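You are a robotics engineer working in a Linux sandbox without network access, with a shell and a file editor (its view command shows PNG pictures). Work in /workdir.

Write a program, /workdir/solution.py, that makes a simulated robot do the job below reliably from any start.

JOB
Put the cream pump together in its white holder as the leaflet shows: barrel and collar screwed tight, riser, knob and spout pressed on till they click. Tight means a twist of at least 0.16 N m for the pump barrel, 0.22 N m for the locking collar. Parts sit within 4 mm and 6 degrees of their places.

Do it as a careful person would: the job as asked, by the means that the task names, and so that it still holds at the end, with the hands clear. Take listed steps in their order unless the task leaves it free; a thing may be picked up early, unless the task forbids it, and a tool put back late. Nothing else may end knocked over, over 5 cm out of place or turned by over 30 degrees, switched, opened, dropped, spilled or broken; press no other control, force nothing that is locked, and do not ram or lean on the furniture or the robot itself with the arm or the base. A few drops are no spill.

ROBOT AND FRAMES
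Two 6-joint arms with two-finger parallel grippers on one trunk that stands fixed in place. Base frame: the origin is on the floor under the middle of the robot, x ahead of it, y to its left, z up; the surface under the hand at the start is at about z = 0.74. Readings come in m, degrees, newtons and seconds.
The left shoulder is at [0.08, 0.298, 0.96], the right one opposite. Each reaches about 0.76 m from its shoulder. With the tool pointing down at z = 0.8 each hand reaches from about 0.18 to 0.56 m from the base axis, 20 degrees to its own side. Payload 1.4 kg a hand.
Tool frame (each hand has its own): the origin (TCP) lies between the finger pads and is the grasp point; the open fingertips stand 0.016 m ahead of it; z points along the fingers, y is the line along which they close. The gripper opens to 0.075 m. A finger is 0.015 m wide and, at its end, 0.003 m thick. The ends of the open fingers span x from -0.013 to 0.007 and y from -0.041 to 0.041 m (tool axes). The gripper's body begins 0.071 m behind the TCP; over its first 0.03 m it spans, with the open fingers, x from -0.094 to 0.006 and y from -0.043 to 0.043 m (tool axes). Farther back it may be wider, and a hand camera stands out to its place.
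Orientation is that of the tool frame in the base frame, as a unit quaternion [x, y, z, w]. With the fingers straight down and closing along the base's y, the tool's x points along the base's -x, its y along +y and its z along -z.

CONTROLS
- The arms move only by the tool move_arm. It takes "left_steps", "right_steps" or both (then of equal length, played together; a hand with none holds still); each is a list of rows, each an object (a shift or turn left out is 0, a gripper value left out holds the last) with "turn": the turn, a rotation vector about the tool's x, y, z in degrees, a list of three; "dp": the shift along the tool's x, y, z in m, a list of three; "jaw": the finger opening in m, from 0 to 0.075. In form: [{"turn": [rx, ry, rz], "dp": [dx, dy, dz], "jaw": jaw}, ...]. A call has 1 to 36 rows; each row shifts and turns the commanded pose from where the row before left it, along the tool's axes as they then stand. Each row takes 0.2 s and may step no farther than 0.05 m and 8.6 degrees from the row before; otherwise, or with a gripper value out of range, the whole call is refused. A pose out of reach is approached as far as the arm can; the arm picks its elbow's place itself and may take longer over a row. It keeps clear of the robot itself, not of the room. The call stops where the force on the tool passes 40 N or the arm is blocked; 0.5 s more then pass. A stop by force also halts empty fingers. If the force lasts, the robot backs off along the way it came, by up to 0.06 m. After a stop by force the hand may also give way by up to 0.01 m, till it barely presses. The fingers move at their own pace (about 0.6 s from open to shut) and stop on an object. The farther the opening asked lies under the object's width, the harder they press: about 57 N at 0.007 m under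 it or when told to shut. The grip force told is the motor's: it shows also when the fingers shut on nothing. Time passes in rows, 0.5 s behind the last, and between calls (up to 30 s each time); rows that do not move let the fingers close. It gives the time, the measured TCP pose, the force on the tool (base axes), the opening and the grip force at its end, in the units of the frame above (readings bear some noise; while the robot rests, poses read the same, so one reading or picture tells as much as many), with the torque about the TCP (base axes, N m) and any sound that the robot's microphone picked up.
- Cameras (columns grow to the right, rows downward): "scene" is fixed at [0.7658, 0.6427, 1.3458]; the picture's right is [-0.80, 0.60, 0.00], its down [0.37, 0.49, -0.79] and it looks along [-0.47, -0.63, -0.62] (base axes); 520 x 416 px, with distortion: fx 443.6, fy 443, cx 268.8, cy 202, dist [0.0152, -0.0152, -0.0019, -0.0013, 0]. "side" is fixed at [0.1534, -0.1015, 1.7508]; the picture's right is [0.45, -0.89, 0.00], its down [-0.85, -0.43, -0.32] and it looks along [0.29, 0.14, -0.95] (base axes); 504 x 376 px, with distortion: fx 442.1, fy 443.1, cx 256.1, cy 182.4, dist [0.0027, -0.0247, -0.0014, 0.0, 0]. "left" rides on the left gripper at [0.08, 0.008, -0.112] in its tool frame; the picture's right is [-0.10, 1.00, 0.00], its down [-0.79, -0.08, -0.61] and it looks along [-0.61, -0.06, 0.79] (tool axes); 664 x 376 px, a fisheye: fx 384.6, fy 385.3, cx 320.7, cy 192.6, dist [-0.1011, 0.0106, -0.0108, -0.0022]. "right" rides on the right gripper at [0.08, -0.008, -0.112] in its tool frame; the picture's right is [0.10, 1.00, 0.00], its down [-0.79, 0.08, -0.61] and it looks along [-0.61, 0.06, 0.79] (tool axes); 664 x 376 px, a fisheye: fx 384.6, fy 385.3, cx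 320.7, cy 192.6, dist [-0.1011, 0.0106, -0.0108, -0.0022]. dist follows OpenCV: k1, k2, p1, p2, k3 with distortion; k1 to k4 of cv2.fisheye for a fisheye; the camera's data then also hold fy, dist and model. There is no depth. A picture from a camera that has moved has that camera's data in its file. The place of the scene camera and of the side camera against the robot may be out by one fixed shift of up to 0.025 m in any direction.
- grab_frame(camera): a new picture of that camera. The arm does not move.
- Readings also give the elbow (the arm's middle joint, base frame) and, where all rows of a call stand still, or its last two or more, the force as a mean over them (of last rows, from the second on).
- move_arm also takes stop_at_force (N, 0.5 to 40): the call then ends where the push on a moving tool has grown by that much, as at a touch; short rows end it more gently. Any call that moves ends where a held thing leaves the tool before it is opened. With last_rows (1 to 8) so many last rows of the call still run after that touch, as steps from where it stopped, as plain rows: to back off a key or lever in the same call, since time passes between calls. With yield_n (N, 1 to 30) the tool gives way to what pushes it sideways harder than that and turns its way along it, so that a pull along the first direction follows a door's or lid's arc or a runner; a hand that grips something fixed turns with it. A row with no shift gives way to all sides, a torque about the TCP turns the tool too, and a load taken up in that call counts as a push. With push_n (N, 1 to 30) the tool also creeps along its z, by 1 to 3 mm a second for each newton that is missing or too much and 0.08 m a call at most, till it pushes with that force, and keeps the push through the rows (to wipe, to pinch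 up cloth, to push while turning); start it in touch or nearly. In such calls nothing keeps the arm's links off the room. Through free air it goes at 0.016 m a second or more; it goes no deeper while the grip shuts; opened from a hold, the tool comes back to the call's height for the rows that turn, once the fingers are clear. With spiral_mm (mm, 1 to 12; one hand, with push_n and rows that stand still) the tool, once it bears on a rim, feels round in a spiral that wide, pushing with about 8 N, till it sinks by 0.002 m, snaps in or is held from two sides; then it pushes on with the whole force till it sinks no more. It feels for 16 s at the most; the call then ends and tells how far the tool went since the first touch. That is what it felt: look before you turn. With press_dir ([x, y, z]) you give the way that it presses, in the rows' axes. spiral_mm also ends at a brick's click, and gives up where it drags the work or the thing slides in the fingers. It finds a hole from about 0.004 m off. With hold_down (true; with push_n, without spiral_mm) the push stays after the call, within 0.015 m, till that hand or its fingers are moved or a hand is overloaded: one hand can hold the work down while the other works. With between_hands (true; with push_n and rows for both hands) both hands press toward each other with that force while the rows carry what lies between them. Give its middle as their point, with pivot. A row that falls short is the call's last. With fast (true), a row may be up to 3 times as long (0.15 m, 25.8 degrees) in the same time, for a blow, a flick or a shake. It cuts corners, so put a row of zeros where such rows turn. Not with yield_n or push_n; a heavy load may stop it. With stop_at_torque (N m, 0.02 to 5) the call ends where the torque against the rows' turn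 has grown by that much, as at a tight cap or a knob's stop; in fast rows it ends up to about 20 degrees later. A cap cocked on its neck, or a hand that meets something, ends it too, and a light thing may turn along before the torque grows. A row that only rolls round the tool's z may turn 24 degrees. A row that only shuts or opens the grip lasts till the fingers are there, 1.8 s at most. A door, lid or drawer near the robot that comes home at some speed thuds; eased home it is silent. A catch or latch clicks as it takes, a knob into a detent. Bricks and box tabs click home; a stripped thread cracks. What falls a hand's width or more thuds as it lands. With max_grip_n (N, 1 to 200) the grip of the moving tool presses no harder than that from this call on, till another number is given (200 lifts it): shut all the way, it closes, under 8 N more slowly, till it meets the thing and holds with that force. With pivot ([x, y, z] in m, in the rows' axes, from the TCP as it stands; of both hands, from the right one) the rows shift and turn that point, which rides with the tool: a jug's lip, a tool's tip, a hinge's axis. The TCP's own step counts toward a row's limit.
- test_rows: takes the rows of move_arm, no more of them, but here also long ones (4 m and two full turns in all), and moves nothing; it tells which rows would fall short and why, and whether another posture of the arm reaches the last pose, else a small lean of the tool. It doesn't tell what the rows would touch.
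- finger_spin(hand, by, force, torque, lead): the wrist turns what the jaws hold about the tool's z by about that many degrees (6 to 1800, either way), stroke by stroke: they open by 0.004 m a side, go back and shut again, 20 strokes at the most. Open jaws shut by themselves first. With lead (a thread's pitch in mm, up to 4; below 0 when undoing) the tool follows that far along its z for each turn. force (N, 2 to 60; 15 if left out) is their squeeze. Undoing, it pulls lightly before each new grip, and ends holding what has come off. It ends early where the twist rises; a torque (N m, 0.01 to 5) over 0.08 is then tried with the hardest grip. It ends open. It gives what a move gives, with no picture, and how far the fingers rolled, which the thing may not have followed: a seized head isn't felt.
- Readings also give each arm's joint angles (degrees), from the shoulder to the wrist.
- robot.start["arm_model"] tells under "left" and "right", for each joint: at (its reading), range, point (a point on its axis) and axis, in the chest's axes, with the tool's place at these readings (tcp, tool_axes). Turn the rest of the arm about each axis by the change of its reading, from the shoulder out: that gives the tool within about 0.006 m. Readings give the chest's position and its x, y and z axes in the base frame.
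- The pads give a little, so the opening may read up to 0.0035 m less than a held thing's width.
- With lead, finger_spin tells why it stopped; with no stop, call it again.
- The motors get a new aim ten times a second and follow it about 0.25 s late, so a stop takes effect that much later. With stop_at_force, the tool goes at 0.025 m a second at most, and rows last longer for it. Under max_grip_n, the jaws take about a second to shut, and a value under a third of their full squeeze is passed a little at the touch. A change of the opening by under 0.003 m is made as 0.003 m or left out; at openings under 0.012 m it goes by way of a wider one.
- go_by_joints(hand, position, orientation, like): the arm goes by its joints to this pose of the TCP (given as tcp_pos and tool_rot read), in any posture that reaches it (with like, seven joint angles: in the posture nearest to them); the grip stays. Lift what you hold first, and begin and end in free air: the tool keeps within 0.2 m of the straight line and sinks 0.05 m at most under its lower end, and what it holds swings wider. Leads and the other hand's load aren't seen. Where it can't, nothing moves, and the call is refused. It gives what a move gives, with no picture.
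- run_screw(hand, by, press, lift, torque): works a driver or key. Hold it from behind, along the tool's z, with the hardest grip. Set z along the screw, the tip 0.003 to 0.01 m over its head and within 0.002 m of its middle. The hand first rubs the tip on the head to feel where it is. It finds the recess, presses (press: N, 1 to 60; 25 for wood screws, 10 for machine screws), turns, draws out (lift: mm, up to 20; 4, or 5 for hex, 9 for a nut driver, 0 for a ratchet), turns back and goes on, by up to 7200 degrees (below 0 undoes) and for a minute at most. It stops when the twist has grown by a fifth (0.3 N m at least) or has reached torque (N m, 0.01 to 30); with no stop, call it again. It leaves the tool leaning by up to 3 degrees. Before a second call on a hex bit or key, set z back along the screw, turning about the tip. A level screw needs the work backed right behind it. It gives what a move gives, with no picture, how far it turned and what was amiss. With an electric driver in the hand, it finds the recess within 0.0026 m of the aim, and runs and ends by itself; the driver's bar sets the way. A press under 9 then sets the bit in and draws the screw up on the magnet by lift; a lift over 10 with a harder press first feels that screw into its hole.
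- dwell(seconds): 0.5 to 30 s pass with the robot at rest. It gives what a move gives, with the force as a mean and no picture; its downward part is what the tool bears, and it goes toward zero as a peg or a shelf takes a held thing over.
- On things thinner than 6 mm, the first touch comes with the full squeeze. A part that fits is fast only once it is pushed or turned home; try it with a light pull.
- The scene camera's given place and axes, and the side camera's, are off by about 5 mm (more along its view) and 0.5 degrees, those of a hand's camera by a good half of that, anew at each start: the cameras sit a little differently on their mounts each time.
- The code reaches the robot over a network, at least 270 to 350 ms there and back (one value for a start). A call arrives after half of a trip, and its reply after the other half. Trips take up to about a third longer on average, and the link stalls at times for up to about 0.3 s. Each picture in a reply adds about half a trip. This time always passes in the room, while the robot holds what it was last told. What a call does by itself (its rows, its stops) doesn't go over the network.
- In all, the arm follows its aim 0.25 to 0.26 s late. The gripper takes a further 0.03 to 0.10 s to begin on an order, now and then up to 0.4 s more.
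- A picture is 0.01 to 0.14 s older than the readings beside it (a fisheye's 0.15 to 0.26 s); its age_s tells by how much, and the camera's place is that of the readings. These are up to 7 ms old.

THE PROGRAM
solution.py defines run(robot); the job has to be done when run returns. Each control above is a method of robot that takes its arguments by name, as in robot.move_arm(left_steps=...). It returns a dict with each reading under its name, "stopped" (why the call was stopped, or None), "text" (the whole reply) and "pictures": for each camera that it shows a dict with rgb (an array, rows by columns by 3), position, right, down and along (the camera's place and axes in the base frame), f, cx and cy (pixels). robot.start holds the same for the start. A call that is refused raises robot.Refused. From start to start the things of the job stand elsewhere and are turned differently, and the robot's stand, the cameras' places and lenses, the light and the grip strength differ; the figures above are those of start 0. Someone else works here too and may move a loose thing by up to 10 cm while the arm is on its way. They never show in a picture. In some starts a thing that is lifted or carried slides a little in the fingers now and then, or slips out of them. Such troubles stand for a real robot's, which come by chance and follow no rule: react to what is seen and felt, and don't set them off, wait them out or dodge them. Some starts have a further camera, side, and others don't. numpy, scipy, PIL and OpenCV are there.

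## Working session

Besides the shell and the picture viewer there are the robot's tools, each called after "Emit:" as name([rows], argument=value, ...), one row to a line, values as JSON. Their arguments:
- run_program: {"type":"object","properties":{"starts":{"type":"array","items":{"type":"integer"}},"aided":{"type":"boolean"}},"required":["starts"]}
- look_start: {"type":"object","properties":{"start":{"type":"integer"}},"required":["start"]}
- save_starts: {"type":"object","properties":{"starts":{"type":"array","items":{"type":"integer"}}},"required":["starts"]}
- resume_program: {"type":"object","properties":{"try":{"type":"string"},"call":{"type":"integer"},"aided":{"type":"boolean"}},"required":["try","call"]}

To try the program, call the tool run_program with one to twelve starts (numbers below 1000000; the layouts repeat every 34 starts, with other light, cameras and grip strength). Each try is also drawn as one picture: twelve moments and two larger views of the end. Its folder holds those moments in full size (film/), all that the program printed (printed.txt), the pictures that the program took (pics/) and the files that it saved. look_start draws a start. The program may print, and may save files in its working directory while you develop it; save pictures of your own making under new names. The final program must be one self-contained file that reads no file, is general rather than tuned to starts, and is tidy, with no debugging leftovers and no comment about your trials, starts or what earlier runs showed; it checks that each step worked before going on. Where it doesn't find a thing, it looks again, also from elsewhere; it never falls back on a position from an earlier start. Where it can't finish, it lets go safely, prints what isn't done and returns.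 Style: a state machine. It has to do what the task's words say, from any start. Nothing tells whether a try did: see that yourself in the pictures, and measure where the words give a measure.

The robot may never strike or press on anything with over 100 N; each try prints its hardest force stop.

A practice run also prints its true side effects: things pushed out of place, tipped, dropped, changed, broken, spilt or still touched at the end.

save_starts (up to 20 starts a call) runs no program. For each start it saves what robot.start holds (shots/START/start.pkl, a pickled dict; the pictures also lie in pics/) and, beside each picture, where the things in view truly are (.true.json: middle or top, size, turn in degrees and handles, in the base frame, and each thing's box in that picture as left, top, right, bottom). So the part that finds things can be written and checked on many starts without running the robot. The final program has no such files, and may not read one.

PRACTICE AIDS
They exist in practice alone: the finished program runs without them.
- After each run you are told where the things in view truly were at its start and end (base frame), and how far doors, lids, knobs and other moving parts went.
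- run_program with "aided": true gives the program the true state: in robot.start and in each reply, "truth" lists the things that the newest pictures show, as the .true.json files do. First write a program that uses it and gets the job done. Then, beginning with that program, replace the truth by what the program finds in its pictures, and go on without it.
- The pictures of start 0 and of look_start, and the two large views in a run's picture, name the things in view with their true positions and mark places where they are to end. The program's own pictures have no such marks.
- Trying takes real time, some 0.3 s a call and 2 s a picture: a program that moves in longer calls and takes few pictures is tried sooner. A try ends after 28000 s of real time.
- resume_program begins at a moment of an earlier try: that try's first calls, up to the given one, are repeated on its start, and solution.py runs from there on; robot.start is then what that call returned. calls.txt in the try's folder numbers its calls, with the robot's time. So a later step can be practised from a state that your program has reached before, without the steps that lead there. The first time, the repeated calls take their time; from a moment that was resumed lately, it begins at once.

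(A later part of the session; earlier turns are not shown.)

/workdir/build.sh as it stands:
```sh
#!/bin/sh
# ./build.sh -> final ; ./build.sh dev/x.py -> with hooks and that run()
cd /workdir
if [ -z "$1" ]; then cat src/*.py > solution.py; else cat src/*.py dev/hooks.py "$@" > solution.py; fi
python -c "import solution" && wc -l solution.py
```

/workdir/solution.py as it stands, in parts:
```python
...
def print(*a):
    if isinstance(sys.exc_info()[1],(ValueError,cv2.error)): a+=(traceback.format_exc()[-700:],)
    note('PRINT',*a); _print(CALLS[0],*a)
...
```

Emit:
run_program(starts=[206,207,208,209,210,211,212,213,214,215])

```text
start 206: the program ran to its end; ended at 1586 s after 878 calls; force stops 0; side effects: none; picture: runs/069_start206/film.png
truly, at the start (base frame, m): valve body middle [0.208, 0.12, 0.76], turned 82.0 degrees; valve ball middle [0.43, 0.278, 0.755], turned -12.0 degrees; valve ball middle [0.389, 0.223, 0.755], turned 179.0 degrees; return spring middle [0.275, -0.072, 0.767], turned 178.0 degrees; pump plunger middle [0.413, 0.052, 0.777], turned 55.0 degrees; cover plate middle [0.227, -0.223, 0.754], turned 83.0 degrees; pump barrel middle [0.253, 0.017, 0.76], turned 174.0 degrees; riser tube middle [0.342, -0.287, 0.808], turned -100.0 degrees; locking collar middle [0.57, -0.338, 0.75], turned 48.0 degrees; pump knob middle [0.463, -0.346, 0.752], turned 136.0 degrees; pump spout middle [0.329, -0.361, 0.779], turned -100.0 degrees; drying board middle [0.292, -0.278, 0.76], turned -100.0 degrees; drying board middle [0.367, 0.232, 0.752], turned -100.0 degrees; leaflet middle [0.633, -0.014, 0.873], turned -80.0 degrees
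truly, at the end (base frame, m): valve body middle [0.388, -0.049, 0.768], turned -91.0 degrees; return spring middle [0.388, -0.021, 0.805], turned 114.0 degrees; pump plunger middle [0.389, -0.02, 0.87], turned 75.0 degrees; cover plate middle [0.388, -0.049, 0.851], turned -92.0 degrees; pump barrel middle [0.388, -0.02, 0.819], turned 120.0 degrees; riser tube middle [0.388, -0.084, 0.835], turned -76.0 degrees; locking collar middle [0.388, -0.02, 0.867], turned 97.0 degrees; pump knob middle [0.389, -0.02, 0.91], turned -163.0 degrees; pump spout middle [0.363, -0.084, 0.897], turned -90.0 degrees; green plug middle [0.2, 0.508, 0.747], turned -90.0 degrees; red plug middle [0.284, 0.508, 0.747], turned -90.0 degrees; drying board middle [0.292, -0.278, 0.76], turned -100.0 degrees; drying board middle [0.367, 0.232, 0.752], turned -100.0 degrees; yellow price ticket middle [0.35, -0.779, 0.77], turned -90.0 degrees; lane divider middle [0.448, -0.779, 0.769], turned -90.0 degrees
48 Setback: the body is not where it was.
119 The body is in place.
144 The first ball is in place.
167 The second ball is in place.
351 The barrel is in place.
409 The riser is in place.
527 The spring is in place.
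570 The plunger is in place.
626 The cover is in place.
785 The collar is in place.
836 The knob is in place.
876 The spout is in place.
878 The pump is together.

start 207: the program ran to its end; ended at 1694 s after 945 calls; force stops 0; side effects: none; picture: runs/069_start207/film.png
truly, at the start (base frame, m): valve body middle [0.698, 0.368, 0.76], turned 70.0 degrees; valve ball middle [0.507, 0.213, 0.755], turned 92.0 degrees; valve ball middle [0.451, 0.115, 0.764], turned 22.0 degrees; return spring middle [0.602, 0.351, 0.767], turned -8.0 degrees; pump plunger middle [0.296, 0.294, 0.777], turned -149.0 degrees; cover plate middle [0.469, -0.379, 0.746], turned 24.0 degrees; pump barrel middle [0.548, 0.136, 0.76], turned -115.0 degrees; riser tube middle [0.438, -0.18, 0.808], turned -89.0 degrees; locking collar middle [0.355, 0.105, 0.75], turned 91.0 degrees; pump knob middle [0.567, -0.027, 0.752], turned 143.0 degrees; pump spout middle [0.439, -0.255, 0.779], turned -89.0 degrees; drying board middle [0.448, 0.295, 0.752], turned -90.0 degrees; drying board middle [0.388, -0.18, 0.76], turned -89.0 degrees; yellow price ticket middle [0.45, -0.679, 0.77], turned -90.0 degrees; green price ticket middle [0.45, -0.742, 0.77], turned -90.0 degrees; lane divider middle [0.548, -0.679, 0.769], turned -90.0 degrees
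truly, at the end (base frame, m): valve body middle [0.489, 0.052, 0.768], turned -90.0 degrees; valve ball middle [0.488, 0.081, 0.769], turned -102.0 degrees; valve ball middle [0.488, 0.017, 0.763], turned 44.0 degrees; return spring middle [0.49, 0.081, 0.805], turned -39.0 degrees; pump plunger middle [0.489, 0.08, 0.87], turned 106.0 degrees; cover plate middle [0.488, 0.05, 0.851], turned -92.0 degrees; pump barrel middle [0.489, 0.081, 0.819], turned -3.0 degrees; riser tube middle [0.489, 0.017, 0.835], turned -47.0 degrees; locking collar middle [0.489, 0.081, 0.867], turned 139.0 degrees; pump knob middle [0.489, 0.08, 0.91], turned 108.0 degrees; pump spout middle [0.464, 0.016, 0.897], turned -89.0 degrees; green plug middle [0.3, 0.608, 0.747], turned -90.0 degrees; red plug middle [0.384, 0.608, 0.747], turned -90.0 degrees; blue plug middle [0.342, 0.678, 0.747], turned -90.0 degrees; drying board middle [0.448, 0.295, 0.752], turned -90.0 degrees; yellow plug middle [0.426, 0.678, 0.747], turned -90.0 degrees
110 The body is in place.
135 The first ball is in place.
166 Setback: the second ball is not where it was.
250 The second ball is in place.
397 The barrel is in place.
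449 The riser is in place.
497 The spring is in place.
540 The plunger is in place.
614 The cover is in place.
800 The collar is in place.
870 The knob is in place.
943 The spout is in place.
945 The pump is together.

start 208: the program ran to its end; ended at 1365 s after 825 calls; force stops 0; side effects: none; picture: runs/069_start208/film.png
truly, at the start (base frame, m): valve body middle [0.459, 0.206, 0.765], turned -61.0 degrees; valve ball middle [0.35, 0.054, 0.747], turned 155.0 degrees; valve ball middle [0.518, 0.042, 0.747], turned -41.0 degrees; return spring middle [0.506, -0.085, 0.767], turned 45.0 degrees; pump plunger middle [0.47, -0.006, 0.777], turned -44.0 degrees; cover plate middle [0.242, -0.267, 0.754], turned -33.0 degrees; pump barrel middle [0.48, 0.106, 0.763], turned 30.0 degrees; riser tube middle [0.398, -0.3, 0.808], turned -90.0 degrees; locking collar middle [0.499, -0.194, 0.75], turned 63.0 degrees; pump knob middle [0.207, -0.376, 0.752], turned 44.0 degrees; pump spout middle [0.399, -0.375, 0.779], turned -90.0 degrees; drying board middle [0.334, 0.188, 0.752], turned -84.0 degrees; drying board middle [0.348, -0.3, 0.76], turned -90.0 degrees; leaflet middle [0.69, -0.084, 0.873], turned -79.0 degrees; red plug middle [0.284, 0.508, 0.747], turned -90.0 degrees
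truly, at the end (base frame, m): valve body middle [0.389, -0.049, 0.768], turned -90.0 degrees; valve ball middle [0.389, -0.02, 0.769], turned -56.0 degrees; valve ball middle [0.389, -0.084, 0.763], turned 24.0 degrees; return spring middle [0.389, -0.02, 0.805], turned 61.0 degrees; pump plunger middle [0.389, -0.02, 0.87], turned -60.0 degrees; cover plate middle [0.389, -0.05, 0.851], turned -92.0 degrees; pump barrel middle [0.389, -0.02, 0.819], turned 106.0 degrees; riser tube middle [0.389, -0.084, 0.835], turned -52.0 degrees; locking collar middle [0.389, -0.02, 0.867], turned 84.0 degrees; pump knob middle [0.389, -0.02, 0.91], turned -129.0 degrees; pump spout middle [0.364, -0.084, 0.897], turned -90.0 degrees; drying board middle [0.348, -0.3, 0.76], turned -90.0 degrees; drying board middle [0.334, 0.188, 0.752], turned -84.0 degrees; yellow price ticket middle [0.35, -0.779, 0.77], turned -90.0 degrees; lane divider middle [0.448, -0.779, 0.769], turned -90.0 degrees
72 The body is in place.
102 The first ball is in place.
132 The second ball is in place.
298 The barrel is in place.
354 The riser is in place.
405 The spring is in place.
456 The plunger is in place.
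514 The cover is in place.
670 The collar is in place.
768 The knob is in place.
823 The spout is in place.
825 The pump is together.

start 209: the program ran to its end; ended at 1427 s after 818 calls; force stops 0; side effects: none; picture: runs/069_start209/film.png
truly, at the start (base frame, m): valve body middle [0.23, 0.147, 0.766], turned -135.0 degrees; valve ball middle [0.49, 0.073, 0.747], turned 9.0 degrees; valve ball middle [0.344, 0.016, 0.747], turned -100.0 degrees; return spring middle [0.3, -0.175, 0.767], turned 44.0 degrees; pump plunger middle [0.2, 0.249, 0.777], turned 128.0 degrees; cover plate middle [0.514, -0.097, 0.746], turned 103.0 degrees; pump barrel middle [0.268, -0.052, 0.76], turned 58.0 degrees; riser tube middle [0.371, -0.382, 0.808], turned -87.0 degrees; locking collar middle [0.23, -0.191, 0.75], turned -155.0 degrees; pump knob middle [0.248, -0.437, 0.76], turned 142.0 degrees; pump spout middle [0.376, -0.457, 0.779], turned -87.0 degrees; drying board middle [0.348, 0.145, 0.752], turned -90.0 degrees; drying board middle [0.321, -0.384, 0.76], turned -87.0 degrees; leaflet middle [0.687, -0.165, 0.873], turned -93.0 degrees
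truly, at the end (base frame, m): valve body middle [0.388, -0.099, 0.768], turned -90.0 degrees; valve ball middle [0.388, -0.133, 0.763], turned -51.0 degrees; valve ball middle [0.389, -0.069, 0.769], turned -128.0 degrees; return spring middle [0.39, -0.07, 0.805], turned 114.0 degrees; pump plunger middle [0.389, -0.069, 0.87], turned -36.0 degrees; cover plate middle [0.388, -0.1, 0.851], turned -92.0 degrees; pump barrel middle [0.388, -0.07, 0.819], turned 150.0 degrees; riser tube middle [0.388, -0.134, 0.835], turned -41.0 degrees; locking collar middle [0.388, -0.07, 0.867], turned -114.0 degrees; pump knob middle [0.389, -0.069, 0.91], turned -69.0 degrees; pump spout middle [0.364, -0.134, 0.897], turned -90.0 degrees; red plug middle [0.284, 0.458, 0.747], turned -90.0 degrees; green plug middle [0.2, 0.458, 0.747], turned -90.0 degrees; blue plug middle [0.242, 0.528, 0.747], turned -90.0 degrees; yellow plug middle [0.326, 0.528, 0.747], turned -90.0 degrees; drying board middle [0.321, -0.384, 0.76], turned -87.0 degrees
76 The body is in place.
102 The first ball is in place.
135 The second ball is in place.
294 The barrel is in place.
342 The riser is in place.
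395 The spring is in place.
443 The plunger is in place.
515 The cover is in place.
701 The collar is in place.
752 The knob is in place.
815 The spout is in place.
818 The pump is together.

start 210: the program ran to its end; ended at 1352 s after 842 calls; force stops 0; side effects: none; picture: runs/069_start210/film.png
truly, at the start (base frame, m): valve body middle [0.373, 0.248, 0.768], turned 99.0 degrees; valve ball middle [0.517, -0.005, 0.747], turned 58.0 degrees; valve ball middle [0.453, 0.293, 0.747], turned 63.0 degrees; return spring middle [0.58, -0.101, 0.767], turned -95.0 degrees; pump plunger middle [0.549, 0.261, 0.777], turned 114.0 degrees; cover plate middle [0.55, -0.387, 0.746], turned 108.0 degrees; pump barrel middle [0.214, 0.044, 0.761], turned 17.0 degrees; riser tube middle [0.424, -0.325, 0.808], turned -97.0 degrees; locking collar middle [0.353, -0.323, 0.758], turned 39.0 degrees; pump knob middle [0.363, -0.49, 0.752], turned 65.0 degrees; pump spout middle [0.416, -0.4, 0.779], turned -97.0 degrees; green plug middle [0.25, 0.458, 0.747], turned -90.0 degrees; red plug middle [0.334, 0.458, 0.747], turned -90.0 degrees; blue plug middle [0.292, 0.528, 0.747], turned -90.0 degrees; yellow plug middle [0.376, 0.528, 0.747], turned -90.0 degrees; drying board middle [0.374, -0.32, 0.76], turned -97.0 degrees
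truly, at the end (base frame, m): valve body middle [0.438, -0.099, 0.768], turned -90.0 degrees; pump plunger middle [0.439, -0.07, 0.87], turned 92.0 degrees; cover plate middle [0.438, -0.1, 0.851], turned -92.0 degrees; pump barrel middle [0.439, -0.07, 0.819], turned -58.0 degrees; riser tube middle [0.438, -0.134, 0.835], turned -100.0 degrees; locking collar middle [0.439, -0.07, 0.867], turned 131.0 degrees; pump knob middle [0.439, -0.07, 0.91], turned 175.0 degrees; pump spout middle [0.414, -0.133, 0.897], turned -91.0 degrees; green plug middle [0.25, 0.458, 0.747], turned -90.0 degrees; blue plug middle [0.292, 0.528, 0.747], turned -90.0 degrees; red plug middle [0.334, 0.458, 0.747], turned -90.0 degrees; yellow plug middle [0.376, 0.528, 0.747], turned -90.0 degrees; drying board middle [0.374, -0.32, 0.76], turned -97.0 degrees; yellow price ticket middle [0.4, -0.829, 0.77], turned -90.0 degrees
86 The body is in place.
121 The first ball is in place.
156 The second ball is in place.
341 The barrel is in place.
388 The riser is in place.
438 The spring is in place.
486 The plunger is in place.
559 The cover is in place.
728 The collar is in place.
783 The knob is in place.
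840 The spout is in place.
842 The pump is together.

start 211: the program ran to its end; ended at 1437 s after 859 calls; force stops 0; side effects: none; picture: runs/069_start211/film.png
truly, at the start (base frame, m): valve body middle [0.298, 0.166, 0.76], turned 93.0 degrees; valve ball middle [0.411, 0.109, 0.755], turned -117.0 degrees; valve ball middle [0.393, 0.19, 0.755], turned 60.0 degrees; return spring middle [0.321, 0.056, 0.752], turned -91.0 degrees; pump plunger middle [0.391, 0.314, 0.777], turned 126.0 degrees; cover plate middle [0.42, -0.252, 0.754], turned -46.0 degrees; pump barrel middle [0.347, -0.099, 0.76], turned 24.0 degrees; riser tube middle [0.534, -0.342, 0.808], turned -102.0 degrees; locking collar middle [0.607, -0.124, 0.75], turned 81.0 degrees; pump knob middle [0.523, -0.274, 0.76], turned -89.0 degrees; pump spout middle [0.519, -0.415, 0.779], turned -102.0 degrees; drying board middle [0.455, 0.145, 0.752], turned -91.0 degrees; drying board middle [0.485, -0.331, 0.76], turned -102.0 degrees; green plug middle [0.3, 0.458, 0.747], turned -90.0 degrees; red plug middle [0.384, 0.458, 0.747], turned -90.0 degrees
truly, at the end (base frame, m): valve body middle [0.489, -0.098, 0.768], turned -90.0 degrees; valve ball middle [0.489, -0.133, 0.763], turned -154.0 degrees; valve ball middle [0.489, -0.069, 0.769], turned -31.0 degrees; return spring middle [0.49, -0.07, 0.805], turned 155.0 degrees; pump plunger middle [0.489, -0.069, 0.87], turned 18.0 degrees; cover plate middle [0.488, -0.1, 0.851], turned -90.0 degrees; pump barrel middle [0.489, -0.069, 0.819], turned -179.0 degrees; riser tube middle [0.489, -0.133, 0.835], turned -73.0 degrees; locking collar middle [0.489, -0.069, 0.867], turned 45.0 degrees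; pump knob middle [0.489, -0.069, 0.91], turned -55.0 degrees; pump spout middle [0.464, -0.133, 0.897], turned -90.0 degrees; green plug middle [0.3, 0.458, 0.747], turned -90.0 degrees; red plug middle [0.384, 0.458, 0.747], turned -90.0 degrees; drying board middle [0.485, -0.331, 0.76], turned -102.0 degrees
89 The body is in place.
118 The first ball is in place.
151 The second ball is in place.
315 The barrel is in place.
371 The riser is in place.
417 The spring is in place.
465 The plunger is in place.
549 The cover is in place.
733 The collar is in place.
788 The knob is in place.
856 The spout is in place.
859 The pump is together.

start 212: the program ran to its end; ended at 1399 s after 838 calls; force stops 0; side effects: none; picture: runs/069_start212/film.png
truly, at the start (base frame, m): valve body middle [0.517, 0.389, 0.76], turned 36.0 degrees; valve ball middle [0.214, 0.234, 0.747], turned 22.0 degrees; valve ball middle [0.399, -0.014, 0.755], turned -93.0 degrees; return spring middle [0.285, -0.02, 0.767], turned 162.0 degrees; pump plunger middle [0.219, 0.286, 0.75], turned -105.0 degrees; cover plate middle [0.327, -0.206, 0.751], turned -147.0 degrees; pump barrel middle [0.501, 0.101, 0.764], turned -73.0 degrees; riser tube middle [0.443, -0.319, 0.808], turned -84.0 degrees; locking collar middle [0.484, -0.255, 0.758], turned 147.0 degrees; pump knob middle [0.35, -0.296, 0.76], turned 28.0 degrees; pump spout middle [0.451, -0.393, 0.779], turned -84.0 degrees; drying board middle [0.372, 0.182, 0.752], turned -95.0 degrees; drying board middle [0.393, -0.324, 0.76], turned -84.0 degrees; leaflet middle [0.674, -0.025, 0.873], turned -87.0 degrees; red plug middle [0.284, 0.508, 0.747], turned -90.0 degrees
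truly, at the end (base frame, m): valve body middle [0.388, -0.049, 0.768], turned -90.0 degrees; valve ball middle [0.388, -0.083, 0.763], turned 82.0 degrees; valve ball middle [0.388, -0.019, 0.769], turned -157.0 degrees; return spring middle [0.389, -0.021, 0.805], turned 115.0 degrees; pump plunger middle [0.389, -0.019, 0.87], turned 121.0 degrees; cover plate middle [0.388, -0.049, 0.851], turned -90.0 degrees; pump barrel middle [0.389, -0.02, 0.819], turned -114.0 degrees; riser tube middle [0.388, -0.084, 0.835], turned -34.0 degrees; locking collar middle [0.389, -0.02, 0.867], turned 132.0 degrees; pump knob middle [0.389, -0.019, 0.91], turned 131.0 degrees; pump spout middle [0.364, -0.083, 0.897], turned -90.0 degrees; green plug middle [0.2, 0.508, 0.747], turned -90.0 degrees; red plug middle [0.284, 0.508, 0.747], turned -90.0 degrees; blue plug middle [0.242, 0.578, 0.747], turned -90.0 degrees; yellow plug middle [0.326, 0.578, 0.747], turned -90.0 degrees; drying board middle [0.393, -0.324, 0.76], turned -84.0 degrees
103 The body is in place.
133 The first ball is in place.
160 The second ball is in place.
358 The barrel is in place.
404 The riser is in place.
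451 The spring is in place.
519 The plunger is in place.
588 The cover is in place.
743 The collar is in place.
796 The knob is in place.
836 The spout is in place.
838 The pump is together.

start 213: the program ran to its end; ended at 1408 s after 835 calls; force stops 0; side effects: none; picture: runs/069_start213/film.png
truly, at the start (base frame, m): valve body middle [0.301, 0.231, 0.768], turned -55.0 degrees; valve ball middle [0.435, -0.055, 0.755], turned 130.0 degrees; valve ball middle [0.556, 0.242, 0.747], turned 117.0 degrees; return spring middle [0.353, 0.019, 0.767], turned 96.0 degrees; pump plunger middle [0.35, -0.119, 0.777], turned 116.0 degrees; cover plate middle [0.55, -0.442, 0.751], turned 6.0 degrees; pump barrel middle [0.555, -0.038, 0.76], turned -179.0 degrees; riser tube middle [0.472, -0.321, 0.808], turned -100.0 degrees; locking collar middle [0.286, -0.117, 0.75], turned -2.0 degrees; pump knob middle [0.258, -0.365, 0.752], turned 87.0 degrees; pump spout middle [0.46, -0.395, 0.779], turned -100.0 degrees; drying board middle [0.423, -0.313, 0.76], turned -100.0 degrees; drying board middle [0.396, 0.196, 0.752], turned -79.0 degrees
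truly, at the end (base frame, m): valve body middle [0.438, -0.099, 0.768], turned -90.0 degrees; valve ball middle [0.438, -0.07, 0.769], turned -41.0 degrees; valve ball middle [0.438, -0.135, 0.763], turned 103.0 degrees; return spring middle [0.438, -0.069, 0.805], turned 78.0 degrees; pump plunger middle [0.439, -0.07, 0.87], turned 68.0 degrees; cover plate middle [0.438, -0.101, 0.851], turned -92.0 degrees; pump barrel middle [0.438, -0.07, 0.819], turned -90.0 degrees; riser tube middle [0.438, -0.134, 0.835], turned -64.0 degrees; locking collar middle [0.438, -0.07, 0.867], turned -90.0 degrees; pump knob middle [0.439, -0.07, 0.91], turned 48.0 degrees; pump spout middle [0.413, -0.134, 0.897], turned -91.0 degrees; green plug middle [0.25, 0.458, 0.747], turned -90.0 degrees; blue plug middle [0.292, 0.528, 0.747], turned -90.0 degrees; yellow plug middle [0.376, 0.528, 0.747], turned -90.0 degrees; drying board middle [0.423, -0.313, 0.76], turned -100.0 degrees; drying board middle [0.396, 0.196, 0.752], turned -79.0 degrees
100 The body is in place.
136 The first ball is in place.
171 The second ball is in place.
348 The barrel is in place.
389 The riser is in place.
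426 The spring is in place.
476 The plunger is in place.
547 The cover is in place.
715 The collar is in place.
773 The knob is in place.
833 The spout is in place.
835 The pump is together.

start 214: the program ran to its end; ended at 1254 s after 743 calls; force stops 0; side effects: none; picture: runs/069_start214/film.png
truly, at the start (base frame, m): valve body middle [0.305, -0.037, 0.764], turned -106.0 degrees; valve ball middle [0.224, 0.274, 0.755], turned -48.0 degrees; valve ball middle [0.372, 0.19, 0.755], turned 119.0 degrees; return spring middle [0.528, 0.353, 0.767], turned -76.0 degrees; pump plunger middle [0.207, 0.022, 0.777], turned -5.0 degrees; cover plate middle [0.6, -0.343, 0.746], turned -178.0 degrees; pump barrel middle [0.499, 0.116, 0.76], turned 72.0 degrees; riser tube middle [0.386, -0.237, 0.808], turned -86.0 degrees; locking collar middle [0.247, -0.401, 0.75], turned -154.0 degrees; pump knob middle [0.232, -0.318, 0.757], turned 19.0 degrees; pump spout middle [0.391, -0.312, 0.779], turned -86.0 degrees; drying board middle [0.336, -0.24, 0.76], turned -86.0 degrees; red plug middle [0.284, 0.558, 0.747], turned -90.0 degrees; drying board middle [0.307, 0.277, 0.752], turned -87.0 degrees; green plug middle [0.2, 0.558, 0.747], turned -90.0 degrees; yellow plug middle [0.326, 0.628, 0.747], turned -90.0 degrees
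truly, at the end (base frame, m): valve body middle [0.388, 0.001, 0.768], turned -90.0 degrees; valve ball middle [0.389, 0.03, 0.769], turned -75.0 degrees; pump plunger middle [0.389, 0.031, 0.87], turned -52.0 degrees; cover plate middle [0.388, 0.0, 0.851], turned -92.0 degrees; pump barrel middle [0.388, 0.03, 0.819], turned 106.0 degrees; riser tube middle [0.388, -0.034, 0.835], turned -46.0 degrees; locking collar middle [0.388, 0.03, 0.867], turned -23.0 degrees; pump knob middle [0.389, 0.031, 0.91], turned -66.0 degrees; pump spout middle [0.364, -0.034, 0.897], turned -90.0 degrees; drying board middle [0.307, 0.277, 0.752], turned -87.0 degrees; yellow price ticket middle [0.35, -0.729, 0.77], turned -90.0 degrees; drying board middle [0.336, -0.24, 0.76], turned -86.0 degrees; lane divider middle [0.448, -0.729, 0.769], turned -90.0 degrees; green price ticket middle [0.35, -0.792, 0.77], turned -90.0 degrees; lane divider middle [0.448, -0.771, 0.769], turned -90.0 degrees
82 The body is in place.
111 The first ball is in place.
133 The second ball is in place.
279 The barrel is in place.
329 The riser is in place.
367 The spring is in place.
408 The plunger is in place.
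459 The cover is in place.
626 The collar is in place.
686 The knob is in place.
741 The spout is in place.
743 The pump is together.

start 215: the program ran to its end; ended at 1404 s after 832 calls; force stops 1, the hardest at 40 N; side effects: none; picture: runs/069_start215/film.png
truly, at the start (base frame, m): valve body middle [0.228, -0.122, 0.76], turned -129.0 degrees; valve ball middle [0.395, -0.069, 0.755], turned 106.0 degrees; valve ball middle [0.4, 0.186, 0.755], turned 28.0 degrees; return spring middle [0.215, 0.177, 0.767], turned 159.0 degrees; pump plunger middle [0.286, -0.062, 0.75], turned 35.0 degrees; cover plate middle [0.235, -0.418, 0.754], turned -163.0 degrees; pump barrel middle [0.22, 0.026, 0.76], turned -43.0 degrees; riser tube middle [0.393, -0.358, 0.808], turned -91.0 degrees; locking collar middle [0.522, -0.205, 0.75], turned 134.0 degrees; pump knob middle [0.608, -0.385, 0.752], turned -156.0 degrees; pump spout middle [0.392, -0.433, 0.779], turned -91.0 degrees; drying board middle [0.343, -0.356, 0.76], turned -91.0 degrees; drying board middle [0.419, 0.164, 0.752], turned -76.0 degrees; leaflet middle [0.673, -0.1, 0.873], turned -89.0 degrees
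truly, at the end (base frame, m): valve body middle [0.389, -0.098, 0.768], turned -90.0 degrees; return spring middle [0.388, -0.07, 0.805], turned -25.0 degrees; pump plunger middle [0.389, -0.069, 0.87], turned -12.0 degrees; cover plate middle [0.389, -0.1, 0.851], turned -92.0 degrees; pump barrel middle [0.388, -0.069, 0.819], turned -106.0 degrees; riser tube middle [0.389, -0.133, 0.835], turned -64.0 degrees; locking collar middle [0.388, -0.069, 0.867], turned 136.0 degrees; pump knob middle [0.389, -0.069, 0.91], turned -116.0 degrees; pump spout middle [0.364, -0.133, 0.897], turned -91.0 degrees; red plug middle [0.284, 0.458, 0.747], turned -90.0 degrees; drying board middle [0.343, -0.356, 0.76], turned -91.0 degrees; drying board middle [0.419, 0.164, 0.752], turned -77.0 degrees; yellow price ticket middle [0.35, -0.829, 0.77], turned -90.0 degrees
104 The body is in place.
139 The first ball is in place.
176 The second ball is in place.
335 The barrel is in place.
379 The riser is in place.
418 The spring is in place.
510 The plunger is in place.
581 The cover is in place.
732 The collar is in place.
776 The knob is in place.
830 The spout is in place.
832 The pump is together.
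```

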